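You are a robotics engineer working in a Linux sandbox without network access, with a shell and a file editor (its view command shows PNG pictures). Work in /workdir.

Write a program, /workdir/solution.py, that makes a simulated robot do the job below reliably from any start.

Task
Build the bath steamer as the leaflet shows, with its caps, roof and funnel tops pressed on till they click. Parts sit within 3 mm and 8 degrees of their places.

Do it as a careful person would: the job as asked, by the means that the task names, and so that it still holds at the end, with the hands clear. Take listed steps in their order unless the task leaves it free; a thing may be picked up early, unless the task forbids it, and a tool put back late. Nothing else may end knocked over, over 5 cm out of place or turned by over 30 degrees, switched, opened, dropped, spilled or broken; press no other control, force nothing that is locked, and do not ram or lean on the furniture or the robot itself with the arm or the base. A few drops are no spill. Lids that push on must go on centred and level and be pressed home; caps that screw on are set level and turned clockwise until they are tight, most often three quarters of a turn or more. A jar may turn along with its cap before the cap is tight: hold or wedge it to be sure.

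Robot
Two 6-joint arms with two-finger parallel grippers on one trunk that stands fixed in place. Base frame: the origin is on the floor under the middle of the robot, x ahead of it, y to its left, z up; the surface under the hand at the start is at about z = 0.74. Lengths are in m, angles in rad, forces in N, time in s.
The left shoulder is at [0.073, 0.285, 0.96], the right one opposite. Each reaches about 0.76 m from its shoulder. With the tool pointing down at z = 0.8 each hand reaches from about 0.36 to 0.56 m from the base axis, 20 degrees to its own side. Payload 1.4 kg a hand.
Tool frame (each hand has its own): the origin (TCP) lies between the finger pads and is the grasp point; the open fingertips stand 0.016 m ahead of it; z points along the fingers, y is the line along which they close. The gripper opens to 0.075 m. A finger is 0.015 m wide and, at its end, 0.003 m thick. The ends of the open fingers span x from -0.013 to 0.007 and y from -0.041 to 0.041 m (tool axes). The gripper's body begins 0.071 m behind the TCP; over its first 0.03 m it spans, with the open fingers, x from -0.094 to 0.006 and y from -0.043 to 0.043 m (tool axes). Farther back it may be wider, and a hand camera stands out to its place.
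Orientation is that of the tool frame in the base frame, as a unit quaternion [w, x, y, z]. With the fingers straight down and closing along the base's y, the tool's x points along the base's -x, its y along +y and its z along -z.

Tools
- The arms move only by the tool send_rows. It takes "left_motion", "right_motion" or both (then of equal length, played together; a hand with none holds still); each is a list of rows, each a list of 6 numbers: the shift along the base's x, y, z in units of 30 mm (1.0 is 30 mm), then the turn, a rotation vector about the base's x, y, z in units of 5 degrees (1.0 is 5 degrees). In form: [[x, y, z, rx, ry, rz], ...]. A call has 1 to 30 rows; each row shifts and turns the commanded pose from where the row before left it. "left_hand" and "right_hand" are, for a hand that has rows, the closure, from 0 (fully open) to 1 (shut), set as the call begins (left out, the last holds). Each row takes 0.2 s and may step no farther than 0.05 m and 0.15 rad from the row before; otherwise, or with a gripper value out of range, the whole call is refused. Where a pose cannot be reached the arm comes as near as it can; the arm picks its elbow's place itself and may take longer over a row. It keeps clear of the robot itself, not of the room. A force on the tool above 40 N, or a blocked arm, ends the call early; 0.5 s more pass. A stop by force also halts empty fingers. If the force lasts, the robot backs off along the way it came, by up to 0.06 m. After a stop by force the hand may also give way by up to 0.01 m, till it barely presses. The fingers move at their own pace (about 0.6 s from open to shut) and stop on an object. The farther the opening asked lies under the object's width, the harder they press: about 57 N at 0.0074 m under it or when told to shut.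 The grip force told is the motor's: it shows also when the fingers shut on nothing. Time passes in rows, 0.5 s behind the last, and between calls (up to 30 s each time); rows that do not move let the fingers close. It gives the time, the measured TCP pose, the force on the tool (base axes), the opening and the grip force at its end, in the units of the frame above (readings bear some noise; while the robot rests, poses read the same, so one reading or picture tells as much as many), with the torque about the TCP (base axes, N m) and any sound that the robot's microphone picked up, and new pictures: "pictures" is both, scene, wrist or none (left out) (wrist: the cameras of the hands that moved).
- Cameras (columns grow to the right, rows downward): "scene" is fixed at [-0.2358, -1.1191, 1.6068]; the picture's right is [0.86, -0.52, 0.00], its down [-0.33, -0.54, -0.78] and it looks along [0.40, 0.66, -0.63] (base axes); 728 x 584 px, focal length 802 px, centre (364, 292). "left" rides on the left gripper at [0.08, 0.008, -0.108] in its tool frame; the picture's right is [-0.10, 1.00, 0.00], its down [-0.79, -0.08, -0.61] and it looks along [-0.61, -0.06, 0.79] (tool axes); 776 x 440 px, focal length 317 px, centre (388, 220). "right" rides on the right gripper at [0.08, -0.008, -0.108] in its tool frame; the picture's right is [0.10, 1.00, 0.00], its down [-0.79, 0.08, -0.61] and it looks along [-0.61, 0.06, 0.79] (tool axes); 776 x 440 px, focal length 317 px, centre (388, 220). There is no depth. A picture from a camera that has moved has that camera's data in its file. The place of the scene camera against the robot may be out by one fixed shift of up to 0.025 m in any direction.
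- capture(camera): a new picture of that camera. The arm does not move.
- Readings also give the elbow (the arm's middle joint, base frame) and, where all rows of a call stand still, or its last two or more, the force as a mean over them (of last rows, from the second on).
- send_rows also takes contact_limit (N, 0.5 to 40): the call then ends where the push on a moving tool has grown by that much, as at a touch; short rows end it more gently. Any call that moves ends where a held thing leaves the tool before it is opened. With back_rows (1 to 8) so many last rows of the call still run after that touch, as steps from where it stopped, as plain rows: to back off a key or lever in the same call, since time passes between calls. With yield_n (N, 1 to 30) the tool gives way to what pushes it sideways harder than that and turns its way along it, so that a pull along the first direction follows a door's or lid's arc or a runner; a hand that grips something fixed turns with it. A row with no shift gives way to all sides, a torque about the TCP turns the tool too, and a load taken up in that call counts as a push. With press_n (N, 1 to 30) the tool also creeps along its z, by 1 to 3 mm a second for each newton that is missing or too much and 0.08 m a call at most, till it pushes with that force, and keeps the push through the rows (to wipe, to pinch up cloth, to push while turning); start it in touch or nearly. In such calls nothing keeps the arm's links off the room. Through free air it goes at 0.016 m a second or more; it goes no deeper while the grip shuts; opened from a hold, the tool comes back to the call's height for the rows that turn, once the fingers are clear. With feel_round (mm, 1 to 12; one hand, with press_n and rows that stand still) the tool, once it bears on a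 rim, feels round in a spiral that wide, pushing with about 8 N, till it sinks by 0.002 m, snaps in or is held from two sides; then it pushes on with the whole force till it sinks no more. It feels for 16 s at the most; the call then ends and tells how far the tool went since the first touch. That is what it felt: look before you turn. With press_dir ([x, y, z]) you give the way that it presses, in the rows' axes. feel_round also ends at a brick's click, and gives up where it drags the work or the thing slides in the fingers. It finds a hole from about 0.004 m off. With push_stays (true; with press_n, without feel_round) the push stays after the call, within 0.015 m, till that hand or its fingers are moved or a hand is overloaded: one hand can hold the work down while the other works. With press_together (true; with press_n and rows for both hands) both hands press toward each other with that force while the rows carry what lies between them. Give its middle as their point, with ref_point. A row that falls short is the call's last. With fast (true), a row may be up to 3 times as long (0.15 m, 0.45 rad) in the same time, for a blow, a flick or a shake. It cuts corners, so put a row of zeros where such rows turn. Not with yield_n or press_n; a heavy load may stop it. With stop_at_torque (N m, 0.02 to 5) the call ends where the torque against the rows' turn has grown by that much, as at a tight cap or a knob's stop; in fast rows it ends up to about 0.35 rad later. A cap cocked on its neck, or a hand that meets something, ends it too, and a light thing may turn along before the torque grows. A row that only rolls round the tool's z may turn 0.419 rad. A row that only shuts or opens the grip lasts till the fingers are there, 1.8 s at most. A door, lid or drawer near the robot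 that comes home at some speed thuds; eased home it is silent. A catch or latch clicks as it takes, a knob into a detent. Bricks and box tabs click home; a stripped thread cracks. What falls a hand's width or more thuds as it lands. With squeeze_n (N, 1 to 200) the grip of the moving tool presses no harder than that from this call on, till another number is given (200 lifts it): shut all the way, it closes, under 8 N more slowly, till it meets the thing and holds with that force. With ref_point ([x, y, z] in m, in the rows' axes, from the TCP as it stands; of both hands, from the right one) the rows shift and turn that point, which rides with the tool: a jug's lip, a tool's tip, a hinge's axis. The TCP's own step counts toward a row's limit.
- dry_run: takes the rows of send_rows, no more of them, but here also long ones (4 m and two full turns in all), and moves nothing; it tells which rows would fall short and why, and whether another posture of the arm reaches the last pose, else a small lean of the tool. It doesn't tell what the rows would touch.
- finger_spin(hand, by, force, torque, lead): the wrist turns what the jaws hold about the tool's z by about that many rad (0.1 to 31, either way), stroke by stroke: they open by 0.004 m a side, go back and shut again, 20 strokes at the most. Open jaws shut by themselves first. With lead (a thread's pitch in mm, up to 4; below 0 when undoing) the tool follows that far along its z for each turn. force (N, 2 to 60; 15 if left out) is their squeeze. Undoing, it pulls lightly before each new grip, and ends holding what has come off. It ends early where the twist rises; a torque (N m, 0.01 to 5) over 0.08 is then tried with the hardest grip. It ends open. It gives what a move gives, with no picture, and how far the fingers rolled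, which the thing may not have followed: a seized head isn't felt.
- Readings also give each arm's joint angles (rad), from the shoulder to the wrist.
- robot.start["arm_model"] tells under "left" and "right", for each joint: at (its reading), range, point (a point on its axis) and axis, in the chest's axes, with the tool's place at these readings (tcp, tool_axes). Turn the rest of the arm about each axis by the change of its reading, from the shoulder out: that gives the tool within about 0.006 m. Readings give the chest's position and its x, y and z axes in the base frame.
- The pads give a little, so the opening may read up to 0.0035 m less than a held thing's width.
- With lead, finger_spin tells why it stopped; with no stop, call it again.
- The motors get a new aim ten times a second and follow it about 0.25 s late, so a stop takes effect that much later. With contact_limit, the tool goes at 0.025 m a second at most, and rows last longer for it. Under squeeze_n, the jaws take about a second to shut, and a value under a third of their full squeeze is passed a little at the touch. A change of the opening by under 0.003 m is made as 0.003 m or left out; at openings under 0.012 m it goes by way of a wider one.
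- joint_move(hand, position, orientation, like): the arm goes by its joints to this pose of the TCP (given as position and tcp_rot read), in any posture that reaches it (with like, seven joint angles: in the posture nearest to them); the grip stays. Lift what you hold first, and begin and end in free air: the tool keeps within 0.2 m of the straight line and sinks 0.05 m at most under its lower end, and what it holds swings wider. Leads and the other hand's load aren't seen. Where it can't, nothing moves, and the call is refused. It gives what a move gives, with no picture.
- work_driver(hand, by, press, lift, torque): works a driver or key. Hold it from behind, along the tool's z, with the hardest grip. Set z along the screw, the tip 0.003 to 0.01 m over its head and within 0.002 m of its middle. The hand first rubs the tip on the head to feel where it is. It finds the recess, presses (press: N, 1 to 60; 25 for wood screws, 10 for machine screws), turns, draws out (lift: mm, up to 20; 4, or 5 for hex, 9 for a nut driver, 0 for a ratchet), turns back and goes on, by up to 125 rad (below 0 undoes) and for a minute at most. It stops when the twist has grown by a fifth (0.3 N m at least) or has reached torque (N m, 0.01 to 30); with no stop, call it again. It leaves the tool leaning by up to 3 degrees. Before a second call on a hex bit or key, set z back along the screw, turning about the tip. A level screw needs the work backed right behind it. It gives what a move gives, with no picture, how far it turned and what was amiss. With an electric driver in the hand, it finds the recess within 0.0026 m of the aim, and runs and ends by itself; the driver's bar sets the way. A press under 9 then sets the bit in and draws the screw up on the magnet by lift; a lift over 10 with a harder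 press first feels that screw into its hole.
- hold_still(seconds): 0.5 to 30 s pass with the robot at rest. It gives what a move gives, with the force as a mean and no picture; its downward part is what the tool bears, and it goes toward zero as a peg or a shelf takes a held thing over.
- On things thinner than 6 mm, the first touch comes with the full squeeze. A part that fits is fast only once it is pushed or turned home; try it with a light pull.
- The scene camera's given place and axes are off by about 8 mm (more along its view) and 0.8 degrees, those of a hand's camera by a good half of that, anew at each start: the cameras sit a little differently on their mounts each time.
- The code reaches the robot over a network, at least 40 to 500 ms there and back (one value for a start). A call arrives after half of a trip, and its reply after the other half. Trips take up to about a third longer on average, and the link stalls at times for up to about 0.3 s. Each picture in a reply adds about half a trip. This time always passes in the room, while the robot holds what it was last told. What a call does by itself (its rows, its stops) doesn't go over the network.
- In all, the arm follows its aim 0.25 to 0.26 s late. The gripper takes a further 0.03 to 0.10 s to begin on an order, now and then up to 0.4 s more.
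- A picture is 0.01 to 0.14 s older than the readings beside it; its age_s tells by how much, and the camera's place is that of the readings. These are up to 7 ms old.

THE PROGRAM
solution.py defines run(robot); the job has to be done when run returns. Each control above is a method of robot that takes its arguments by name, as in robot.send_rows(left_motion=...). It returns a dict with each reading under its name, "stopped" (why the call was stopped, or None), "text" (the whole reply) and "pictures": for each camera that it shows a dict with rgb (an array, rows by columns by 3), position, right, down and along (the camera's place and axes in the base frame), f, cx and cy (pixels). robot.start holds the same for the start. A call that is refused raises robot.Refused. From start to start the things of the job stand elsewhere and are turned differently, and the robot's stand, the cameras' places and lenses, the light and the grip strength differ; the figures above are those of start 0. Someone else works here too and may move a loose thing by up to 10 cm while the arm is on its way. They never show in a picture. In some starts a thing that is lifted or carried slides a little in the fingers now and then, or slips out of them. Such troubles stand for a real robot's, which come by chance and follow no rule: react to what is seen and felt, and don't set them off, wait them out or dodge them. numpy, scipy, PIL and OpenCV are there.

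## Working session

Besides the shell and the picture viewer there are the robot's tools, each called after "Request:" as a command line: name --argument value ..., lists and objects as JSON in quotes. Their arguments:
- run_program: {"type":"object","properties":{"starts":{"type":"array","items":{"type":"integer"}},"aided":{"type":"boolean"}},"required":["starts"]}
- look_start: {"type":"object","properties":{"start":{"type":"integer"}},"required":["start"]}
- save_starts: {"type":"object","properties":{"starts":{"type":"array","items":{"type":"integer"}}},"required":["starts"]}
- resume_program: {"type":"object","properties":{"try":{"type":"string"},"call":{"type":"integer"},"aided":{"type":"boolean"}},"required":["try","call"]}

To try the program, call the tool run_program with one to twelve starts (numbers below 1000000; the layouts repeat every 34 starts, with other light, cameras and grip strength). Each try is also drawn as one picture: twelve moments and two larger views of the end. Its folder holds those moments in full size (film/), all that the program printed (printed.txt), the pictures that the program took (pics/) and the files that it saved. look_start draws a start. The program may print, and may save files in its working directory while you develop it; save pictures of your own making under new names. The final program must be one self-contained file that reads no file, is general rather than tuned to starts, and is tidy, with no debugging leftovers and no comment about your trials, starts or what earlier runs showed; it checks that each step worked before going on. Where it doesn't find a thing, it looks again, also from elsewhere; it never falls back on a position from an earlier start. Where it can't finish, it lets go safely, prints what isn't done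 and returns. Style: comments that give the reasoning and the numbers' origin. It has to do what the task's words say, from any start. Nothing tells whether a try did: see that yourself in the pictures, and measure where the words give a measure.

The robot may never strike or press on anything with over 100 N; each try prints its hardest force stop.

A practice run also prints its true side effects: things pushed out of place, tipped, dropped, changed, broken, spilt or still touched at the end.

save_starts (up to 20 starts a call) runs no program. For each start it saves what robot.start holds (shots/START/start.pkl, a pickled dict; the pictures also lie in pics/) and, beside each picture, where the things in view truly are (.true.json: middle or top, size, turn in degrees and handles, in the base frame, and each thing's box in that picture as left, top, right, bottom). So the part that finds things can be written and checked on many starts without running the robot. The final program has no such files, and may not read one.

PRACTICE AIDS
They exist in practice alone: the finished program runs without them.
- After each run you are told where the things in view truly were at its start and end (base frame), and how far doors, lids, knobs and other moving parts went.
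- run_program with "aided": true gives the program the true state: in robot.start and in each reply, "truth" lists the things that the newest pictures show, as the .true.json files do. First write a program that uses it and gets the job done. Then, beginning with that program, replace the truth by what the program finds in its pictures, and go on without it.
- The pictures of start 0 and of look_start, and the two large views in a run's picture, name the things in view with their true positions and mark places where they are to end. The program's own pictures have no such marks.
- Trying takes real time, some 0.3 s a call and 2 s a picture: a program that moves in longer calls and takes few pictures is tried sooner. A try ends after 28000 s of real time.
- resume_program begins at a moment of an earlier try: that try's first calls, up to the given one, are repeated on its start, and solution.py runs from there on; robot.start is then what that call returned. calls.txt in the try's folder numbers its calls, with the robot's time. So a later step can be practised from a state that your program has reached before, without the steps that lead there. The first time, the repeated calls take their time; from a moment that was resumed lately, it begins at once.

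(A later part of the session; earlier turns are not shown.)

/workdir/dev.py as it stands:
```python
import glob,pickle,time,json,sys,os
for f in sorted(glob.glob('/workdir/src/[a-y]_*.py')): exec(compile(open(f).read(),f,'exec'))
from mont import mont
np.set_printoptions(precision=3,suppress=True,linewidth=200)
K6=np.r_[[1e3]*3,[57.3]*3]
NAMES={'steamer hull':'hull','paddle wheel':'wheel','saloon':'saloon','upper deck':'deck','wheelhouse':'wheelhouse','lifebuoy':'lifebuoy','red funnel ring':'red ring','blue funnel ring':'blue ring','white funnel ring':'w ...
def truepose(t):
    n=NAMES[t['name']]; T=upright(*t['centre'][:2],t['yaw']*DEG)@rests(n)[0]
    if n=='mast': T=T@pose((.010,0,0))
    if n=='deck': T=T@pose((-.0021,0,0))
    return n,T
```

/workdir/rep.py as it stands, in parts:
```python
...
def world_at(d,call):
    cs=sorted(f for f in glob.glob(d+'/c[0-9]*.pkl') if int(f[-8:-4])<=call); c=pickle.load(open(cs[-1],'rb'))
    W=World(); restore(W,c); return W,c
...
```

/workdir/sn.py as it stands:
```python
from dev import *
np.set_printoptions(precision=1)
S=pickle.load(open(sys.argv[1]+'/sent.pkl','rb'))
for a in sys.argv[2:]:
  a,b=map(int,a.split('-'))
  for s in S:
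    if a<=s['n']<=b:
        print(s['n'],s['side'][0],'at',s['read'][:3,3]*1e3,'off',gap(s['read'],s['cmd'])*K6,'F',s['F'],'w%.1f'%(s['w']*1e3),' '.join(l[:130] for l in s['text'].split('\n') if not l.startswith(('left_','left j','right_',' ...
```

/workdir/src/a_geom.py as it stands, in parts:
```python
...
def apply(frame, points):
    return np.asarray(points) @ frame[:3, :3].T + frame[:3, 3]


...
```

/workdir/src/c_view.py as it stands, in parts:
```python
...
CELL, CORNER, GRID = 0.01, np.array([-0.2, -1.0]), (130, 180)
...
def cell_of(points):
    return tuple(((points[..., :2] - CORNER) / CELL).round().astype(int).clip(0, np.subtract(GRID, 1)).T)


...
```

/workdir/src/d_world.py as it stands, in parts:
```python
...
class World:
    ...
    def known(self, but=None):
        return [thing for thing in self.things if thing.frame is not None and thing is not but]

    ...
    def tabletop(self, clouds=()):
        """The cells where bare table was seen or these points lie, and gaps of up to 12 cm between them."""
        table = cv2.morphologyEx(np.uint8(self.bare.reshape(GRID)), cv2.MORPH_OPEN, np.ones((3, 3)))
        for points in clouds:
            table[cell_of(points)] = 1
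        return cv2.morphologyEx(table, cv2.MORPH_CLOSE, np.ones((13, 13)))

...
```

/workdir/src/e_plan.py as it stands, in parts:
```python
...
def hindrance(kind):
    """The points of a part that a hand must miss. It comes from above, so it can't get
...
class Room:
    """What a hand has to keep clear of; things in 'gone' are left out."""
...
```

Request:
run_program --starts '[96,97,98,99,202,203,204,205,206,207,208,212]'

```text
start 96: the program ran to its end; ended at 1149 s after 547 calls; force stops 0; side effects: none; picture: runs/034_start96/film.png
truly, at the start (base frame, m): steamer hull middle [0.449, -0.137, 0.806], turned -90.0 degrees; paddle wheel middle [0.533, 0.177, 0.766], turned -57.0 degrees; saloon middle [0.469, 0.39, 0.755], turned -1.0 degrees; upper deck middle [0.333, 0.141, 0.753], turned -83.0 degrees; wheelhouse middle [0.259, 0.13, 0.757], turned 93.0 degrees; lifebuoy middle [0.459, 0.073, 0.745], turned -111.0 degrees; red funnel ring middle [0.327, -0.328, 0.748], turned 155.0 degrees; blue funnel ring middle [0.445, -0.457, 0.748], turned -37.0 degrees; white funnel ring middle [0.318, -0.584, 0.748], turned 103.0 degrees; white funnel ring middle [0.404, -0.513, 0.748], turned 77.0 degrees; blue funnel ring middle [0.345, -0.434, 0.748], turned 133.0 degrees; red funnel ring middle [0.292, -0.46, 0.748], turned -36.0 degrees; toy captain middle [0.601, -0.103, 0.763], turned -89.0 degrees; toy sailor middle [0.54, -0.33, 0.763], turned 118.0 degrees; mast middle [0.317, -0.024, 0.788], turned 88.0 degrees; bearing cap middle [0.341, -0.088, 0.746], turned -20.0 degrees
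truly, at the end (base frame, m): steamer hull middle [0.447, -0.134, 0.806], turned -92.0 degrees; paddle wheel middle [0.452, 0.018, 0.78], turned -92.0 degrees; saloon middle [0.449, -0.106, 0.791], turned -91.0 degrees; upper deck middle [0.448, -0.109, 0.819], turned -92.0 degrees; wheelhouse middle [0.446, -0.172, 0.832], turned 83.0 degrees; lifebuoy middle [0.451, -0.042, 0.82], turned -108.0 degrees; red funnel ring middle [0.448, -0.131, 0.855], turned 66.0 degrees; blue funnel ring middle [0.449, -0.081, 0.855], turned 78.0 degrees; white funnel ring middle [0.449, -0.081, 0.839], turned 27.0 degrees; red funnel ring middle [0.449, -0.081, 0.823], turned 129.0 degrees; toy captain middle [0.422, -0.226, 0.799], turned -154.0 degrees; toy sailor middle [0.468, -0.226, 0.799], turned 38.0 degrees; mast middle [0.444, -0.257, 0.824], turned -90.0 degrees; bearing cap middle [0.489, 0.016, 0.792], turned -139.0 degrees; bearing cap middle [0.413, 0.018, 0.792], turned 80.0 degrees; wheelhouse roof middle [0.446, -0.172, 0.851], turned -169.0 degrees

start 97: the program ran to its end; ended at 1256 s after 626 calls; force stops 0; side effects: none; picture: runs/034_start97/film.png
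truly, at the start (base frame, m): steamer hull middle [0.545, -0.16, 0.806], turned -91.0 degrees; paddle wheel middle [0.67, 0.171, 0.766], turned -82.0 degrees; saloon middle [0.689, 0.022, 0.755], turned -42.0 degrees; upper deck middle [0.418, -0.011, 0.753], turned -109.0 degrees; wheelhouse middle [0.728, -0.213, 0.757], turned -128.0 degrees; lifebuoy middle [0.446, -0.384, 0.745], turned -71.0 degrees; red funnel ring middle [0.453, -0.294, 0.748], turned 59.0 degrees; blue funnel ring middle [0.416, -0.464, 0.748], turned -167.0 degrees; white funnel ring middle [0.541, -0.501, 0.748], turned -54.0 degrees; white funnel ring middle [0.715, -0.341, 0.748], turned -112.0 degrees; blue funnel ring middle [0.391, -0.259, 0.748], turned 45.0 degrees; red funnel ring middle [0.648, -0.263, 0.748], turned -173.0 degrees; toy captain middle [0.481, -0.512, 0.763], turned 103.0 degrees; toy sailor middle [0.74, -0.51, 0.763], turned -20.0 degrees; mast middle [0.381, -0.144, 0.788], turned 36.0 degrees; bearing cap middle [0.529, 0.242, 0.746], turned -151.0 degrees
truly, at the end (base frame, m): steamer hull middle [0.507, -0.161, 0.806], turned -95.0 degrees; paddle wheel middle [0.519, -0.012, 0.78], turned -95.0 degrees; saloon middle [0.509, -0.134, 0.791], turned 85.0 degrees; upper deck middle [0.509, -0.136, 0.819], turned -96.0 degrees; wheelhouse middle [0.503, -0.199, 0.832], turned -85.0 degrees; lifebuoy middle [0.516, -0.07, 0.82], turned -12.0 degrees; red funnel ring middle [0.511, -0.108, 0.823], turned 166.0 degrees; white funnel ring middle [0.512, -0.108, 0.839], turned -67.0 degrees; white funnel ring middle [0.507, -0.158, 0.839], turned -122.0 degrees; blue funnel ring middle [0.512, -0.108, 0.855], turned 113.0 degrees; red funnel ring middle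 [0.507, -0.158, 0.855], turned -175.0 degrees; toy captain middle [0.476, -0.252, 0.799], turned 133.0 degrees; toy sailor middle [0.522, -0.256, 0.799], turned 22.0 degrees; mast middle [0.497, -0.284, 0.824], turned -94.0 degrees; bearing cap middle [0.558, -0.014, 0.792], turned -66.0 degrees; bearing cap middle [0.482, -0.008, 0.792], turned 166.0 degrees

start 98: the program ran to its end; ended at 1122 s after 489 calls; force stops 0; side effects: none; picture: runs/034_start98/film.png
truly, at the start (base frame, m): steamer hull middle [0.433, -0.108, 0.806], turned -96.0 degrees; paddle wheel middle [0.557, 0.222, 0.766], turned 16.0 degrees; saloon middle [0.48, 0.341, 0.755], turned 9.0 degrees; upper deck middle [0.282, 0.028, 0.753], turned 100.0 degrees; wheelhouse middle [0.3, -0.257, 0.757], turned -75.0 degrees; lifebuoy middle [0.277, -0.46, 0.745], turned -88.0 degrees; red funnel ring middle [0.592, -0.048, 0.748], turned 146.0 degrees; blue funnel ring middle [0.505, -0.519, 0.748], turned -140.0 degrees; white funnel ring middle [0.224, -0.449, 0.748], turned -99.0 degrees; white funnel ring middle [0.607, -0.362, 0.748], turned 143.0 degrees; blue funnel ring middle [0.331, -0.111, 0.748], turned -105.0 degrees; red funnel ring middle [0.466, -0.375, 0.748], turned -13.0 degrees; toy captain middle [0.237, -0.231, 0.763], turned -105.0 degrees; toy sailor middle [0.347, -0.406, 0.763], turned -136.0 degrees; mast middle [0.536, -0.318, 0.788], turned 4.0 degrees; bearing cap middle [0.445, 0.178, 0.746], turned -172.0 degrees
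truly, at the end (base frame, m): steamer hull middle [0.433, -0.106, 0.806], turned -96.0 degrees; paddle wheel middle [0.45, 0.044, 0.78], turned -96.0 degrees; saloon middle [0.437, -0.079, 0.791], turned -96.0 degrees; upper deck middle [0.436, -0.081, 0.819], turned -96.0 degrees; wheelhouse middle [0.43, -0.144, 0.832], turned 88.0 degrees; lifebuoy middle [0.442, -0.015, 0.82], turned -33.0 degrees; red funnel ring middle [0.434, -0.103, 0.855], turned 132.0 degrees; blue funnel ring middle [0.439, -0.054, 0.855], turned -5.0 degrees; white funnel ring middle [0.439, -0.053, 0.839], turned 7.0 degrees; white funnel ring middle [0.433, -0.103, 0.839], turned 123.0 degrees; blue funnel ring middle [0.434, -0.103, 0.823], turned 156.0 degrees; red funnel ring middle [0.44, -0.053, 0.823], turned 151.0 degrees; toy captain middle [0.4, -0.196, 0.799], turned -54.0 degrees; toy sailor middle [0.446, -0.2, 0.799], turned 168.0 degrees; mast middle [0.419, -0.228, 0.824], turned -95.0 degrees; bearing cap middle [0.412, 0.048, 0.792], turned -83.0 degrees

start 99: the program ran to its end; ended at 1079 s after 575 calls; force stops 0; side effects: none; picture: runs/034_start99/film.png
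truly, at the start (base frame, m): steamer hull middle [0.453, -0.098, 0.806], turned -89.0 degrees; paddle wheel middle [0.589, 0.048, 0.766], turned -180.0 degrees; saloon middle [0.56, 0.216, 0.755], turned 85.0 degrees; upper deck middle [0.31, 0.214, 0.753], turned 78.0 degrees; wheelhouse middle [0.326, -0.328, 0.757], turned 63.0 degrees; lifebuoy middle [0.331, 0.052, 0.745], turned 88.0 degrees; red funnel ring middle [0.475, -0.372, 0.748], turned 60.0 degrees; blue funnel ring middle [0.576, -0.307, 0.748], turned 29.0 degrees; white funnel ring middle [0.408, -0.34, 0.748], turned -132.0 degrees; white funnel ring middle [0.302, -0.413, 0.748], turned 26.0 degrees; blue funnel ring middle [0.271, -0.346, 0.748], turned -73.0 degrees; red funnel ring middle [0.316, -0.267, 0.748], turned -69.0 degrees; toy captain middle [0.57, -0.177, 0.763], turned -51.0 degrees; toy sailor middle [0.731, -0.373, 0.763], turned 158.0 degrees; mast middle [0.383, -0.554, 0.788], turned -179.0 degrees; bearing cap middle [0.294, -0.07, 0.746], turned -71.0 degrees
truly, at the end (base frame, m): steamer hull middle [0.453, -0.097, 0.806], turned -89.0 degrees; paddle wheel middle [0.452, 0.053, 0.78], turned 91.0 degrees; saloon middle [0.453, -0.07, 0.791], turned 91.0 degrees; upper deck middle [0.453, -0.072, 0.819], turned -89.0 degrees; wheelhouse middle [0.454, -0.136, 0.832], turned -89.0 degrees; lifebuoy middle [0.451, -0.005, 0.82], turned 121.0 degrees; red funnel ring middle [0.453, -0.044, 0.823], turned -137.0 degrees; blue funnel ring middle [0.453, -0.044, 0.855], turned 137.0 degrees; white funnel ring middle [0.453, -0.094, 0.839], turned 5.0 degrees; white funnel ring middle [0.453, -0.044, 0.839], turned 167.0 degrees; blue funnel ring middle [0.454, -0.094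, 0.823], turned -102.0 degrees; red funnel ring middle [0.454, -0.094, 0.855], turned -48.0 degrees; toy captain middle [0.432, -0.189, 0.799], turned 174.0 degrees; toy sailor middle [0.477, -0.19, 0.799], turned -88.0 degrees; mast middle [0.455, -0.221, 0.824], turned -89.0 degrees; bearing cap middle [0.49, 0.054, 0.792], turned 74.0 degrees
Setback: the cap isn't where it was.

start 202: the program ran to its end; ended at 1074 s after 552 calls; force stops 0; side effects: none; picture: runs/034_start202/film.png
truly, at the start (base frame, m): steamer hull middle [0.453, -0.208, 0.806], turned -90.0 degrees; paddle wheel middle [0.454, 0.069, 0.766], turned -116.0 degrees; saloon middle [0.682, 0.153, 0.755], turned -150.0 degrees; upper deck middle [0.3, -0.034, 0.753], turned 128.0 degrees; wheelhouse middle [0.563, -0.124, 0.757], turned 68.0 degrees; lifebuoy middle [0.542, -0.274, 0.745], turned -8.0 degrees; red funnel ring middle [0.325, -0.56, 0.748], turned 83.0 degrees; blue funnel ring middle [0.402, -0.608, 0.748], turned 112.0 degrees; white funnel ring middle [0.342, -0.386, 0.748], turned -28.0 degrees; white funnel ring middle [0.455, -0.652, 0.748], turned -49.0 degrees; blue funnel ring middle [0.549, -0.362, 0.748], turned 32.0 degrees; red funnel ring middle [0.278, -0.418, 0.748], turned 78.0 degrees; toy captain middle [0.389, -0.468, 0.763], turned 161.0 degrees; toy sailor middle [0.321, -0.33, 0.763], turned 114.0 degrees; mast middle [0.477, -0.528, 0.788], turned 108.0 degrees; bearing cap middle [0.603, 0.008, 0.746], turned 12.0 degrees
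truly, at the end (base frame, m): steamer hull middle [0.448, -0.208, 0.806], turned -93.0 degrees; paddle wheel middle [0.458, -0.058, 0.78], turned -93.0 degrees; saloon middle [0.45, -0.181, 0.791], turned 87.0 degrees; upper deck middle [0.45, -0.183, 0.819], turned -93.0 degrees; wheelhouse middle [0.447, -0.247, 0.832], turned 101.0 degrees; lifebuoy middle [0.454, -0.116, 0.82], turned 51.0 degrees; red funnel ring middle [0.448, -0.205, 0.855], turned -17.0 degrees; blue funnel ring middle [0.451, -0.155, 0.855], turned -76.0 degrees; white funnel ring middle [0.451, -0.155, 0.839], turned -81.0 degrees; white funnel ring middle [0.449, -0.205, 0.839], turned 50.0 degrees; blue funnel ring middle [0.448, -0.205, 0.823], turned 175.0 degrees; red funnel ring middle [0.451, -0.155, 0.823], turned -96.0 degrees; toy captain middle [0.42, -0.299, 0.799], turned 68.0 degrees; toy sailor middle [0.466, -0.301, 0.799], turned -120.0 degrees; mast middle [0.441, -0.33, 0.824], turned -92.0 degrees; bearing cap middle [0.419, -0.055, 0.792], turned 53.0 degrees

start 203: the program ran to its end; ended at 714 s after 177 calls; force stops 0; side effects: ut boat bearing1 on the floor; picture: runs/034_start203/film.png
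truly, at the start (base frame, m): steamer hull middle [0.553, -0.208, 0.806], turned -90.0 degrees; paddle wheel middle [0.504, 0.05, 0.766], turned 172.0 degrees; saloon middle [0.623, 0.293, 0.755], turned -132.0 degrees; upper deck middle [0.397, 0.001, 0.753], turned 77.0 degrees; wheelhouse middle [0.375, -0.428, 0.757], turned -15.0 degrees; lifebuoy middle [0.5, -0.429, 0.745], turned 2.0 degrees; red funnel ring middle [0.415, -0.153, 0.748], turned -38.0 degrees; blue funnel ring middle [0.463, -0.575, 0.748], turned -22.0 degrees; white funnel ring middle [0.705, -0.353, 0.748], turned -107.0 degrees; white funnel ring middle [0.377, -0.306, 0.748], turned -110.0 degrees; blue funnel ring middle [0.452, -0.355, 0.748], turned -6.0 degrees; red funnel ring middle [0.56, -0.428, 0.748], turned 23.0 degrees; toy captain middle [0.44, -0.228, 0.763], turned -153.0 degrees; toy sailor middle [0.473, -0.18, 0.763], turned -13.0 degrees; mast middle [0.585, -0.497, 0.788], turned -20.0 degrees; bearing cap middle [0.666, -0.058, 0.746], turned 51.0 degrees
truly, at the end (base frame, m): steamer hull middle [0.553, -0.208, 0.806], turned -90.0 degrees; paddle wheel middle [0.554, -0.056, 0.78], turned 90.0 degrees; saloon middle [0.623, 0.293, 0.755], turned -132.0 degrees; upper deck middle [0.397, 0.001, 0.753], turned 77.0 degrees; wheelhouse middle [0.375, -0.428, 0.757], turned -15.0 degrees; lifebuoy middle [0.5, -0.429, 0.745], turned 2.0 degrees; red funnel ring middle [0.415, -0.153, 0.748], turned -38.0 degrees; blue funnel ring middle [0.463, -0.575, 0.748], turned -22.0 degrees; white funnel ring middle [0.705, -0.353, 0.748], turned -107.0 degrees; white funnel ring middle [0.377, -0.306, 0.748], turned -110.0 degrees; blue funnel ring middle [0.452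, -0.355, 0.748], turned -6.0 degrees; red funnel ring middle [0.56, -0.428, 0.748], turned 23.0 degrees; toy captain middle [0.44, -0.228, 0.763], turned -153.0 degrees; toy sailor middle [0.473, -0.18, 0.763], turned -13.0 degrees; mast middle [0.585, -0.497, 0.788], turned -20.0 degrees; bearing cap middle [0.734, -0.028, 0.746], turned 50.0 degrees
Setback: the cap isn't where it was.
Setback: the cap isn't where it was.
Setback: neither arm can bring the cap to its place.
Setback: neither arm can bring the cap to its place.
Setback: neither arm can bring the cap to its place.
Setback: neither arm can bring the cap to its place.
Setback: neither arm can bring the cap to its place.
Not done: cap, cap, saloon, deck, red ring, blue ring, white ring, white ring, blue ring, red ring, funnel top, funnel top, wheelhouse, roof, mast, lifebuoy, sailor, captain

start 204: the program ran to its end; ended at 1251 s after 529 calls; force stops 0; side effects: none; picture: runs/034_start204/film.png
truly, at the start (base frame, m): steamer hull middle [0.371, -0.192, 0.806], turned -91.0 degrees; paddle wheel middle [0.3, 0.052, 0.766], turned -79.0 degrees; saloon middle [0.51, 0.072, 0.755], turned -103.0 degrees; upper deck middle [0.285, 0.21, 0.753], turned 140.0 degrees; wheelhouse middle [0.265, -0.218, 0.757], turned 24.0 degrees; lifebuoy middle [0.481, -0.363, 0.745], turned -177.0 degrees; red funnel ring middle [0.212, -0.296, 0.748], turned 99.0 degrees; blue funnel ring middle [0.273, -0.401, 0.748], turned -9.0 degrees; white funnel ring middle [0.468, -0.064, 0.748], turned 37.0 degrees; white funnel ring middle [0.293, -0.494, 0.748], turned 63.0 degrees; blue funnel ring middle [0.569, -0.233, 0.748], turned 34.0 degrees; red funnel ring middle [0.492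, -0.443, 0.748], turned -118.0 degrees; toy captain middle [0.194, -0.563, 0.763], turned 11.0 degrees; toy sailor middle [0.491, -0.284, 0.763], turned 21.0 degrees; mast middle [0.347, -0.494, 0.788], turned -87.0 degrees; bearing cap middle [0.404, 0.23, 0.746], turned 113.0 degrees
truly, at the end (base frame, m): steamer hull middle [0.371, -0.191, 0.806], turned -91.0 degrees; paddle wheel middle [0.375, -0.039, 0.78], turned -91.0 degrees; saloon middle [0.372, -0.162, 0.791], turned -91.0 degrees; upper deck middle [0.373, -0.166, 0.819], turned -91.0 degrees; lifebuoy middle [0.374, -0.099, 0.82], turned -104.0 degrees; red funnel ring middle [0.373, -0.137, 0.823], turned 108.0 degrees; toy captain middle [0.346, -0.283, 0.799], turned 96.0 degrees; toy sailor middle [0.392, -0.283, 0.799], turned 119.0 degrees; mast middle [0.369, -0.314, 0.824], turned -91.0 degrees; bearing cap middle [0.337, -0.039, 0.792], turned -40.0 degrees; wheelhouse roof middle [0.371, -0.229, 0.851], turned 160.0 degrees; funnel top middle [0.373, -0.138, 0.872], turned -17.0 degrees
Setback: the saloon isn't where it was.
Setback: the funnel top slipped out of the fingers.

start 205: the program ran to its end; ended at 1050 s after 529 calls; force stops 0; side effects: none; picture: runs/034_start205/film.png
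truly, at the start (base frame, m): steamer hull middle [0.399, -0.069, 0.806], turned -92.0 degrees; paddle wheel middle [0.222, 0.067, 0.766], turned 180.0 degrees; saloon middle [0.487, 0.299, 0.755], turned 178.0 degrees; upper deck middle [0.294, 0.31, 0.753], turned 84.0 degrees; wheelhouse middle [0.311, 0.158, 0.757], turned 2.0 degrees; lifebuoy middle [0.514, -0.387, 0.745], turned -38.0 degrees; red funnel ring middle [0.307, -0.174, 0.748], turned 57.0 degrees; blue funnel ring middle [0.491, -0.217, 0.748], turned -94.0 degrees; white funnel ring middle [0.251, -0.217, 0.748], turned 116.0 degrees; white funnel ring middle [0.504, -0.109, 0.748], turned -3.0 degrees; blue funnel ring middle [0.234, -0.052, 0.748], turned -99.0 degrees; red funnel ring middle [0.456, -0.267, 0.748], turned 81.0 degrees; toy captain middle [0.37, -0.282, 0.763], turned -151.0 degrees; toy sailor middle [0.302, -0.005, 0.763], turned -162.0 degrees; mast middle [0.5, -0.447, 0.788], turned 180.0 degrees; bearing cap middle [0.505, 0.223, 0.746], turned 149.0 degrees
truly, at the end (base frame, m): steamer hull middle [0.396, -0.065, 0.806], turned -91.0 degrees; paddle wheel middle [0.4, 0.086, 0.78], turned 89.0 degrees; saloon middle [0.397, -0.038, 0.791], turned 89.0 degrees; upper deck middle [0.397, -0.04, 0.819], turned -90.0 degrees; wheelhouse middle [0.396, -0.104, 0.832], turned 138.0 degrees; lifebuoy middle [0.397, 0.027, 0.82], turned -53.0 degrees; red funnel ring middle [0.397, -0.062, 0.855], turned -139.0 degrees; blue funnel ring middle [0.397, -0.062, 0.823], turned 37.0 degrees; white funnel ring middle [0.396, -0.062, 0.839], turned -55.0 degrees; white funnel ring middle [0.398, -0.012, 0.839], turned -63.0 degrees; blue funnel ring middle [0.398, -0.012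, 0.855], turned -43.0 degrees; red funnel ring middle [0.398, -0.012, 0.823], turned -148.0 degrees; toy captain middle [0.371, -0.157, 0.799], turned -45.0 degrees; toy sailor middle [0.417, -0.157, 0.799], turned 166.0 degrees; mast middle [0.393, -0.188, 0.824], turned -91.0 degrees; bearing cap middle [0.362, 0.087, 0.792], turned -103.0 degrees
Setback: the red ring isn't where it was.

start 206: the program ran to its end; ended at 1152 s after 533 calls; force stops 0; side effects: none; picture: runs/034_start206/film.png
truly, at the start (base frame, m): steamer hull middle [0.4, -0.128, 0.806], turned 91.0 degrees; paddle wheel middle [0.507, -0.171, 0.766], turned 167.0 degrees; saloon middle [0.522, 0.121, 0.755], turned 178.0 degrees; upper deck middle [0.31, 0.158, 0.753], turned 54.0 degrees; wheelhouse middle [0.502, -0.061, 0.757], turned -24.0 degrees; lifebuoy middle [0.335, -0.406, 0.745], turned 67.0 degrees; red funnel ring middle [0.422, -0.579, 0.748], turned 134.0 degrees; blue funnel ring middle [0.569, -0.356, 0.748], turned 164.0 degrees; white funnel ring middle [0.292, -0.303, 0.748], turned -8.0 degrees; white funnel ring middle [0.596, -0.282, 0.748], turned 42.0 degrees; blue funnel ring middle [0.268, -0.541, 0.748], turned -75.0 degrees; red funnel ring middle [0.675, -0.51, 0.748], turned -176.0 degrees; toy captain middle [0.517, -0.302, 0.763], turned 101.0 degrees; toy sailor middle [0.426, -0.372, 0.763], turned -80.0 degrees; mast middle [0.263, -0.142, 0.788], turned -65.0 degrees; bearing cap middle [0.469, 0.222, 0.746], turned -140.0 degrees
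truly, at the end (base frame, m): steamer hull middle [0.398, -0.127, 0.806], turned 92.0 degrees; paddle wheel middle [0.403, -0.277, 0.78], turned -88.0 degrees; saloon middle [0.4, -0.155, 0.791], turned 92.0 degrees; upper deck middle [0.399, -0.152, 0.819], turned 92.0 degrees; wheelhouse middle [0.398, -0.088, 0.832], turned 133.0 degrees; lifebuoy middle [0.402, -0.219, 0.82], turned -57.0 degrees; red funnel ring middle [0.4, -0.18, 0.823], turned -36.0 degrees; blue funnel ring middle [0.4, -0.179, 0.855], turned 19.0 degrees; white funnel ring middle [0.4, -0.18, 0.839], turned 86.0 degrees; white funnel ring middle [0.399, -0.13, 0.839], turned 99.0 degrees; blue funnel ring middle [0.399, -0.13, 0.823], turned 156.0 degrees; red funnel ring middle [0.398, -0.13, 0.855], turned -92.0 degrees; toy captain middle [0.419, -0.034, 0.799], turned -176.0 degrees; toy sailor middle [0.373, -0.035, 0.799], turned -157.0 degrees; mast middle [0.394, -0.004, 0.824], turned 93.0 degrees; bearing cap middle [0.365, -0.279, 0.792], turned 86.0 degrees

start 207: the program ran to its end; ended at 991 s after 525 calls; force stops 0; side effects: none; picture: runs/034_start207/film.png
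truly, at the start (base frame, m): steamer hull middle [0.512, -0.226, 0.806], turned -91.0 degrees; paddle wheel middle [0.508, 0.043, 0.766], turned -158.0 degrees; saloon middle [0.651, 0.09, 0.755], turned 179.0 degrees; upper deck middle [0.374, 0.149, 0.753], turned -120.0 degrees; wheelhouse middle [0.306, -0.075, 0.757], turned -37.0 degrees; lifebuoy middle [0.316, -0.291, 0.745], turned -64.0 degrees; red funnel ring middle [0.548, -0.557, 0.748], turned -85.0 degrees; blue funnel ring middle [0.481, -0.462, 0.748], turned -18.0 degrees; white funnel ring middle [0.488, -0.624, 0.748], turned -141.0 degrees; white funnel ring middle [0.325, -0.638, 0.748], turned -68.0 degrees; blue funnel ring middle [0.406, -0.198, 0.748], turned -56.0 degrees; red funnel ring middle [0.417, -0.635, 0.748], turned 174.0 degrees; toy captain middle [0.416, -0.443, 0.763], turned 21.0 degrees; toy sailor middle [0.346, -0.537, 0.763], turned -169.0 degrees; mast middle [0.368, -0.262, 0.788], turned -77.0 degrees; bearing cap middle [0.383, -0.074, 0.746], turned 180.0 degrees
truly, at the end (base frame, m): steamer hull middle [0.51, -0.225, 0.806], turned -93.0 degrees; paddle wheel middle [0.519, -0.075, 0.78], turned -93.0 degrees; saloon middle [0.512, -0.198, 0.791], turned -93.0 degrees; upper deck middle [0.511, -0.2, 0.819], turned -94.0 degrees; wheelhouse middle [0.507, -0.263, 0.832], turned 111.0 degrees; lifebuoy middle [0.515, -0.133, 0.82], turned -6.0 degrees; red funnel ring middle [0.509, -0.222, 0.855], turned -118.0 degrees; blue funnel ring middle [0.51, -0.222, 0.823], turned 77.0 degrees; white funnel ring middle [0.509, -0.222, 0.839], turned -65.0 degrees; white funnel ring middle [0.513, -0.172, 0.839], turned -136.0 degrees; blue funnel ring middle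 [0.513, -0.173, 0.855], turned -117.0 degrees; red funnel ring middle [0.513, -0.172, 0.823], turned -76.0 degrees; toy captain middle [0.482, -0.316, 0.799], turned 101.0 degrees; toy sailor middle [0.529, -0.319, 0.799], turned -26.0 degrees; mast middle [0.503, -0.349, 0.824], turned -92.0 degrees; bearing cap middle [0.556, -0.077, 0.792], turned -179.0 degrees

start 208: the program ran to its end; ended at 1291 s after 680 calls; force stops 0; side effects: none; picture: runs/034_start208/film.png
truly, at the start (base frame, m): steamer hull middle [0.403, -0.058, 0.806], turned -90.0 degrees; paddle wheel middle [0.415, 0.198, 0.766], turned -12.0 degrees; saloon middle [0.545, 0.038, 0.755], turned 56.0 degrees; upper deck middle [0.309, 0.243, 0.753], turned -105.0 degrees; wheelhouse middle [0.241, -0.166, 0.757], turned -178.0 degrees; lifebuoy middle [0.313, -0.172, 0.745], turned 154.0 degrees; red funnel ring middle [0.595, -0.381, 0.748], turned 147.0 degrees; blue funnel ring middle [0.312, -0.265, 0.748], turned -8.0 degrees; white funnel ring middle [0.289, -0.095, 0.748], turned -49.0 degrees; white funnel ring middle [0.409, -0.322, 0.748], turned -26.0 degrees; blue funnel ring middle [0.305, -0.431, 0.748], turned 105.0 degrees; red funnel ring middle [0.234, -0.348, 0.748], turned 0.0 degrees; toy captain middle [0.506, -0.252, 0.763], turned -168.0 degrees; toy sailor middle [0.244, -0.228, 0.763], turned 48.0 degrees; mast middle [0.229, -0.398, 0.788], turned -151.0 degrees; bearing cap middle [0.531, 0.167, 0.746], turned -100.0 degrees
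truly, at the end (base frame, m): steamer hull middle [0.418, -0.097, 0.806], turned -89.0 degrees; paddle wheel middle [0.416, 0.054, 0.78], turned -89.0 degrees; saloon middle [0.418, -0.068, 0.791], turned 91.0 degrees; upper deck middle [0.418, -0.072, 0.819], turned -89.0 degrees; wheelhouse middle [0.419, -0.135, 0.832], turned -174.0 degrees; lifebuoy middle [0.415, -0.005, 0.82], turned 156.0 degrees; red funnel ring middle [0.418, -0.093, 0.855], turned 122.0 degrees; blue funnel ring middle [0.417, -0.043, 0.855], turned -27.0 degrees; white funnel ring middle [0.417, -0.043, 0.839], turned -17.0 degrees; white funnel ring middle [0.418, -0.093, 0.839], turned 65.0 degrees; blue funnel ring middle [0.418, -0.093, 0.823], turned -90.0 degrees; red funnel ring middle [0.417, -0.043, 0.823], turned 73.0 degrees; toy captain middle [0.398, -0.189, 0.799], turned 31.0 degrees; toy sailor middle [0.442, -0.188, 0.799], turned -19.0 degrees; mast middle [0.421, -0.22, 0.824], turned -87.0 degrees; bearing cap middle [0.377, 0.054, 0.792], turned -165.0 degrees
Setback: the wheel isn't where it was.

start 212: the program ran to its end; ended at 1046 s after 553 calls; force stops 0; side effects: none; picture: runs/034_start212/film.png
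truly, at the start (base frame, m): steamer hull middle [0.497, -0.119, 0.806], turned -83.0 degrees; paddle wheel middle [0.472, 0.109, 0.766], turned 102.0 degrees; saloon middle [0.574, 0.173, 0.755], turned -97.0 degrees; upper deck middle [0.332, 0.207, 0.753], turned 116.0 degrees; wheelhouse middle [0.384, 0.02, 0.757], turned -158.0 degrees; lifebuoy middle [0.438, -0.395, 0.745], turned 137.0 degrees; red funnel ring middle [0.651, -0.407, 0.748], turned 171.0 degrees; blue funnel ring middle [0.695, -0.094, 0.748], turned 143.0 degrees; white funnel ring middle [0.642, -0.311, 0.748], turned -6.0 degrees; white funnel ring middle [0.545, -0.398, 0.748], turned -96.0 degrees; blue funnel ring middle [0.386, -0.22, 0.748], turned -68.0 degrees; red funnel ring middle [0.59, -0.322, 0.748], turned -60.0 degrees; toy captain middle [0.395, -0.078, 0.763], turned 150.0 degrees; toy sailor middle [0.305, -0.137, 0.763], turned -33.0 degrees; mast middle [0.6, -0.466, 0.788], turned -155.0 degrees; bearing cap middle [0.392, 0.346, 0.746], turned 83.0 degrees
truly, at the end (base frame, m): steamer hull middle [0.499, -0.118, 0.806], turned -84.0 degrees; paddle wheel middle [0.485, 0.032, 0.78], turned 96.0 degrees; saloon middle [0.497, -0.09, 0.791], turned -84.0 degrees; upper deck middle [0.497, -0.093, 0.819], turned -85.0 degrees; wheelhouse middle [0.503, -0.157, 0.832], turned 155.0 degrees; lifebuoy middle [0.492, -0.027, 0.82], turned -37.0 degrees; red funnel ring middle [0.499, -0.115, 0.855], turned -98.0 degrees; blue funnel ring middle [0.494, -0.065, 0.855], turned 88.0 degrees; white funnel ring middle [0.499, -0.115, 0.839], turned -6.0 degrees; white funnel ring middle [0.494, -0.065, 0.839], turned -131.0 degrees; blue funnel ring middle [0.499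, -0.115, 0.823], turned 15.0 degrees; red funnel ring middle [0.494, -0.065, 0.823], turned 39.0 degrees; toy captain middle [0.486, -0.211, 0.799], turned 179.0 degrees; toy sailor middle [0.532, -0.207, 0.799], turned -57.0 degrees; mast middle [0.512, -0.24, 0.824], turned -85.0 degrees; bearing cap middle [0.522, 0.036, 0.792], turned 19.0 degrees
Setback: the wheelhouse isn't where it was.
```

```bash
cd /workdir && grep -v "deck votes" runs/034_start203/log.txt | cut -c1-150 | head -120; ls runs/034_start203 | tr '\n' ' '
```

```text
mount [ 4.8 -1.3 -5.1  0.4  0.8  0.2] [-133.9 -120.1  -83.3  177.6  177.7  177.8  177.9  177.9  -11.6]
mount [-1.3 -5.6  1.7 -0.6  0.5  0. ] [-102.9  173.9  173.9  174.   174.   -18.7  -20.2  -43.6  -42.8]
found wheelhouse 0.88 [ 372.7 -463.2  740. ] 1.00
found blue ring 0.97 [ 462.4 -606.9  740. ] 1.00
found funnel top 0.95 [ 427.4 -488.1  740. ] 1.00
found funnel top 0.95 [ 494.9 -513.6  740. ] 1.00
found captain 0.89 [ 429.5 -249.   740. ] 1.00
found white ring 0.83 [ 368.5 -322.8  740. ] 1.00
found blue ring 0.97 [ 443.  -374.5  740. ] 1.00
found deck 0.95 [390.6 -13.9 740. ] 1.00
found wheel 0.77 [498.   38.6 765.8] 1.00
found red ring 0.84 [ 408.1 -165.1  740. ] 1.00
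found cap 0.88 [634.1  82.8 740. ] 1.00
found sailor 0.79 [ 461.  -190.9  740. ] 1.00
found red ring 0.81 [ 548.8 -439.7  740. ] 1.00
found lifebuoy 0.68 [ 487.6 -439.6  740. ] 1.00
TURNED 280.00
TURNED 184.00
TURNED 92.00
found white ring 0.82 [ 694.7 -365.7  740. ] 1.00
found hull 0.92 [ 542.9 -218.6  740. ] 1.00
found cap 0.88 [657.2 -68.8 740. ] 1.00
found roof 0.75 [ 726.1 -275.8  740. ] 1.00
TURNED 256.00
TURNED 168.00
found saloon 0.90 [618.3 284.5 740. ] 1.00
seen 0.65 [(mast, 0)]
TURNED 256.00
TURNED 164.00
TURNED 244.00
found mast 0.74 [ 591.4 -513.2  740. ] 1.00
seen 0.55 []
seen 0.50 []
missing []
wheel left 3.58 True call 20 [12, 48]
  at [ 0.1 -0.  -0.9 -0.2  0.3 -0.1] [ 0.4 -0.5  0.6]
  width 42.90 44.20 [ 0.9 -0.9  2.2]
  hold 0.74 [-0.3 -0.   0.3 -0.2  0.2 -0.1]
  hold 0.70 [ 0.1 -0.  -0.1  0.   0.4 -0. ]
  look 30 blue ring:0.46
  h 16.70 [-0.4 -0.2 -0.9] [-1.6  1.9 -0.1]
  h 14.20 [ 0.6 -0.6  0.1] [ 1.8 -1.8 -0.2]
  h 11.70 [ 0.6 -0.8  0.6] [-0.5  0.1  1.4]
  h 8.70 [ 0.9 -0.9  1.5] [-1.1 -0.8  0.2]
  h -3.00 [ 0.7 -2.2  3.4] [0.8 0.3 4.5]
  hold 0.59 [-1.   0.  -0.1 -0.1  5.4  0.3]
  look 42 white ring:0.52
  sits [ 1.   0.4 -0.6  6.2  0.  -0.2] 0
cap left 5.67 False call 42 [34, 34]
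  at [-0.   0.3 -0.3 -0.3  0.2 -0.4] [ 2.1 -1.5 -0.4]
  width 21.50 22.60 [-2.7  1.   0.3]
  hold 0.60 [ 0.7  0.   0.1 -0.  -0.   0. ]
  ! 59 {'heard': 'thud, thud'}
shifted wheelhouse [-2.4 -4.1  1.2 -0.1  0.1 -0.7]
  look 60 cap:0.00
  sits [0. 0. 0. 0. 0. 0.] 1
cap right 2.30 True call 60 [28, 28]
lost cap
  look 62 cap:0.02
TROUBLE 63 the cap isn't where it was
  look 67 lifebuoy:0.50
  look 71 cap:0.00
cap right 9.88 True call 88 [40, 40]
found cap 0.85 [723.3 -41.5 740. ] 1.00
  look 91 cap:0.00
lost cap
  look 92 saloon:0.53 cap:0.00
TROUBLE 92 the cap isn't where it was
shifted hull [ 3.8  1.1  0.3  0.3 -0.   0.2]
cap None inf False call 119 
CLEAR None inf
FETCH cap inf
FETCH hull inf
lost cap
TROUBLE 119 neither arm can bring the cap to its place
glimpse cap 0.97 [730.6 -36.9 740. ] 1.00
glimpse cap 0.97 [730.6 -36.9 740. ] 1.00
found cap 0.92 [726.5 -39.7 740. ] 1.00
cap None inf False call 146 
CLEAR None inf
FETCH cap inf
FETCH hull inf
lost cap
TROUBLE 146 neither arm can bring the cap to its place
found cap 0.91 [726.2 -40.2 740. ] 1.00
cap None inf False call 148 
CLEAR None inf
FETCH cap inf
FETCH hull inf
lost cap
TROUBLE 148 neither arm can bring the cap to its place
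found cap 0.93 [728.  -39.2 740. ] 1.00
cap None inf False call 149 
CLEAR None inf
FETCH cap inf
FETCH hull inf
lost cap
TROUBLE 149 neither arm can bring the cap to its place
glimpse cap 0.92 [728.5 -39.2 740. ] 1.00
glimpse cap 0.92 [728.5 -39.2 740. ] 1.00
found cap 0.91 [727.7 -39.8 740. ] 1.00
cap None inf False call 174 
CLEAR None inf
FETCH cap inf
FETCH hull inf
lost cap
TROUBLE 174 neither arm can bring the cap to its place
  look 175 lifebuoy:0.54
found cap 0.92 [727.1 -40.4 740. ] 1.00
real 1253.24 cpu 185.73 calls 177
c0020.pkl c0042.pkl c0060.pkl c0064.pkl c0088.pkl c0093.pkl c0119.pkl c0120.pkl c0122.pkl c0146.pkl c0147.pkl c0148.pkl c0149.pkl c0150.pkl c0151.pkl c0174.pkl c0175.pkl calls.txt film film.png l0021.jpg l0022.jpg l0029.jpg l0030.jpg l0039.jpg l0042.jpg l0043.jpg l0044.jpg l0051.jpg l0060.jpg l0062.jpg l0063.jpg l0064.jpg l0065.jpg l0066.jpg l0067.jpg l0068.jpg l0070.jpg l0071.jpg l0072.jpg l0073.jpg l0074.jpg l0075.jpg l0076.jpg l0077.jpg l0078.jpg l0079.jpg l0080.jpg l0082.jpg l0083.jpg l0084.jpg l0085.jpg l0086.jpg l0087.jpg l0088.jpg l0090.jpg l0091.jpg l0092.jpg l0093.jpg l0094.jpg l0095.jpg l0096.jpg l0097.jpg l0099.jpg l0100.jpg l0101.jpg l0102.jpg l0104.jpg l0105.jpg l0106.jpg l0107.jpg l0109.jpg l0110.jpg l0111.jpg l0113.jpg l0114.jpg l0115.jpg l0116.jpg l0117.jpg l0118.jpg l0119.jpg l0120.jpg l0121.jpg l0122.jpg l0123.jpg l0124.jpg l0125.jpg l0126.jpg l0127.jpg l0128.jpg l0131.jpg l0132.jpg l0133.jpg l0134.jpg l0136.jpg l0137.jpg l0138.jpg l0140.jpg l0141.jpg l0142.jpg l0143.jpg l0144.jpg l0145.jpg l0146.jpg l0147.jpg l0148.jpg l0149.jpg l0150.jpg l0151.jpg l0152.jpg l0153.jpg l0154.jpg l0155.jpg l0156.jpg l0157.jpg l0158.jpg l0159.jpg l0161.jpg l0162.jpg l0163.jpg l0164.jpg l0166.jpg l0167.jpg l0168.jpg l0170.jpg l0171.jpg l0172.jpg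 l0173.jpg l0174.jpg l0175.jpg l0176.jpg log.txt pics printed.txt sent.pkl solution.py 
```

View /workdir/runs/034_start203/film.png

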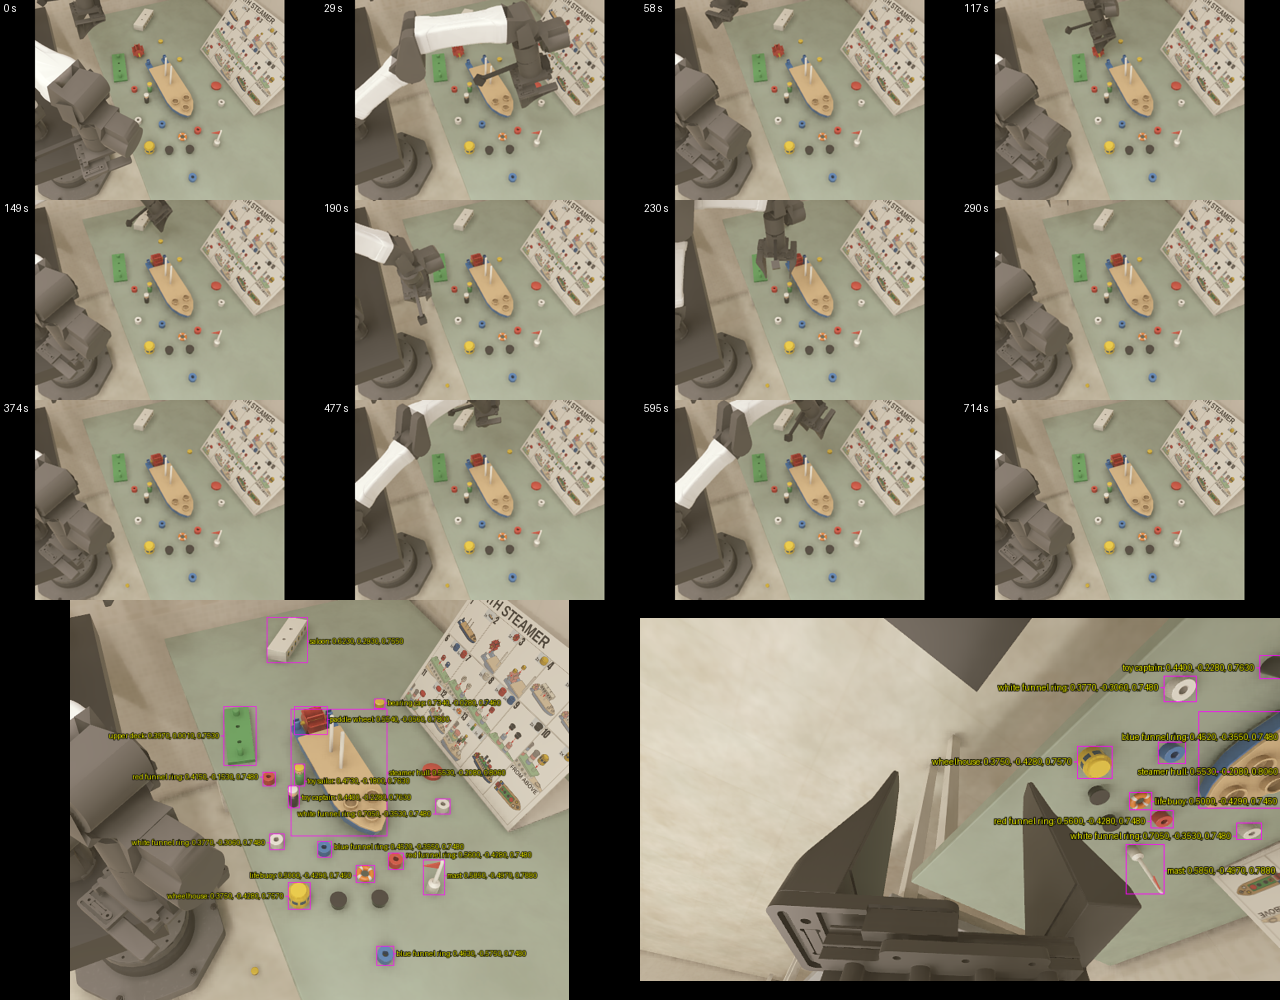

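```bash
cd /workdir && python3 sn.py runs/034_start203 50-60; cat rep.py | head -40; cat > t41.py <<'E'
from rep import *
ims=[]
for a in sys.argv[1:]:
    d,n=a.split('@'); W,c=world_at('runs/'+d,int(n))
    R=Room(W)
    im=np.zeros(GRID+(3,),'u1'); im[W.tabletop([apply(t.frame,hindrance(t.kind)) for t in W.known()])>0]=(0,90,0); im[W.bare.reshape(GRID)]+=np.uint8((120,120,120))
    im[cell_of(R.points)]=(0,0,255)
    im=cv2.resize(im[::-1,::-1],None,fx=3,fy=3,interpolation=0).copy(); cv2.putText(im,a,(3,14),0,.5,(255,255,255)); ims.append(im)
while len(ims)%4 and len(ims)>1: ims.append(ims[0]*0)
cv2.imwrite('tab.png',np.vstack([np.hstack(ims[i:i+4]) for i in range(0,len(ims),4)]))
E
python3 t41.py 034_start203@42
```

```text
50 l at [631.8  93.2 786.4] off [-0.2  0.4 -3.6 -0.4  0.3 -0.3] F [-2.   1.7 -0.6] w21.5 
51 l at [ 269.3 -245.   790. ] off [0.6 2.1 2.2 0.4 0.  0.7] F [-0.5 -0.3  1. ] w21.5 
52 l at [ 267.7 -245.9  780.2] off [ 0.6  2.   1.9  0.1 -0.1  0.2] F [-0.2 -0.5  0.4] w21.5 
53 l at [ 267.6 -246.1  771.2] off [0.8 2.8 1.  0.1 0.1 0.2] F [-1.2  2.9  0.7] w21.5 
54 l at [ 266.6 -247.1  768.2] off [ 0.1  2.7  1.   0.2 -0.   0.1] F [-0.6  2.7  1.3] w21.5 
55 l at [ 267.3 -247.8  766.2] off [ 0.6  2.5  1.   0.2 -0.   0.1] F [-1.2  3.1 -0.4] w21.5 
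56 l at [ 267.7 -248.5  764.7] off [ 1.1  1.9  1.5 -0.  -0.1  0.2] F [ 0.9 -1.5  1.2] w21.5 
57 l at [ 267.6 -248.1  762.7] off [ 1.4  2.1  1.5  0.1 -0.1  0.2] F [-0.7  3.  -0.4] w21.5 
58 l at [ 267.4 -248.   761.7] off [ 1.5  2.2  0.2  0.1 -0.1  0.2] F [-1.5  2.8  1.4] w21.5 
59 l at [ 266.6 -249.2  762.4] off [ 0.7  1.   0.9  0.  -0.  -0. ] F [-0.6  3.4  1.2] w27.4 heard: thud, thud
60 l at [ 266.8 -248.7  788.3] off [ 0.8  1.2 -2.9  0.   0.   0.1] F [ 1.1 -1.9 -0.5] w27.4 
from dev import *
from PIL import Image
def world_at(d,call):
    cs=sorted(f for f in glob.glob(d+'/c[0-9]*.pkl') if int(f[-8:-4])<=call); c=pickle.load(open(cs[-1],'rb'))
    W=World(); restore(W,c); return W,c
def pic_calls(d):
    out={}; n=0
    for l in open(d+'/calls.txt'):
        pass
    S=pickle.load(open(d+'/sent.pkl','rb'))
    js=[(f,json.load(open(f))) for f in sorted(glob.glob(d+'/pics/*.json')) if 'true' not in f and 'scene' not in f]
    k=0
    for s in S:
        if s['opt'].get('pictures')=='wrist':
            p=(s['read']@MOUNTS[s['side']])[:3,3]
            for j in range(k,len(js)):
                if s['side'] in js[j][0] and norm(np.array(js[j][1]['position'])-p)<1e-3:
                    out[s['n']]=(js[j][0],js[j][1],s); k=j+1; break
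    return out
def look_at(W,c,P,call):
    f,j,s=P[call]; pic=dict(j); pic['rgb']=np.array(Image.open(f[:-5]+'.png').convert('RGB'))
    return Look(W,s['side'],pic,c['arms'][s['side']][0],s['w'])
def thing(W,k,i=0): return [t for t in W.things if t.kind==k][i]
```

View /workdir/tab.png

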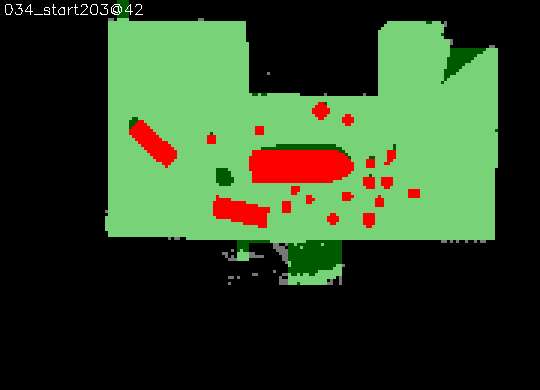

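View /workdir/runs/034_start203/l0051.jpg

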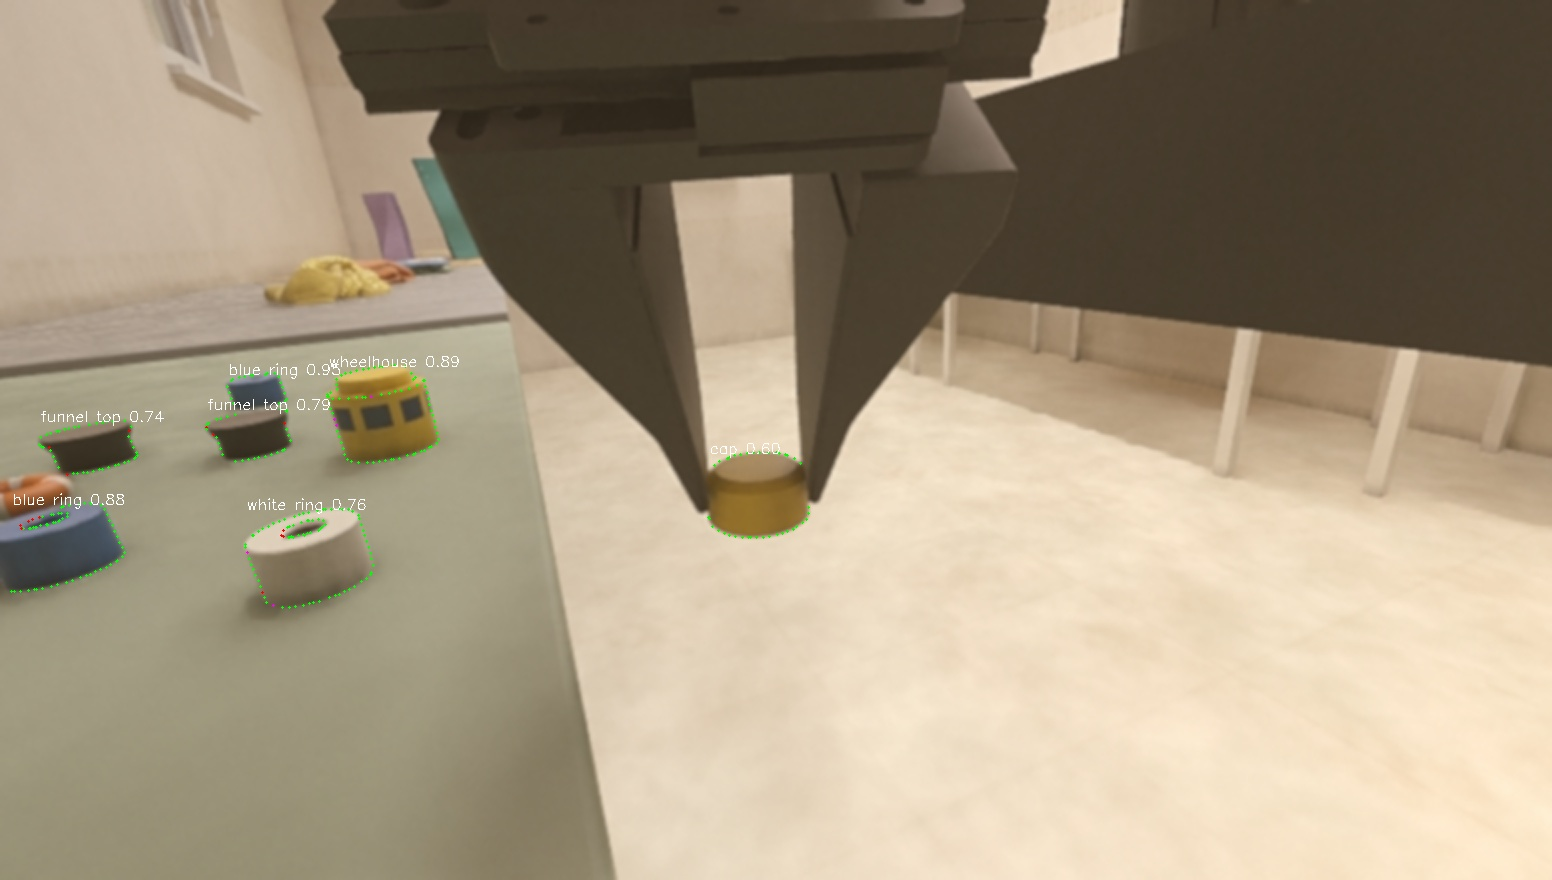

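```bash
cd /workdir && python3 t41.py $(ls runs | grep -E "^03[34]" | sed 's/$/@2000/') && python3 -c "
import cv2; im=cv2.imread('/workdir/tab.png'); cv2.imwrite('/workdir/tab.png',cv2.resize(im,None,fx=.75,fy=.75,interpolation=cv2.INTER_AREA))"
```

```text
(no output)
```

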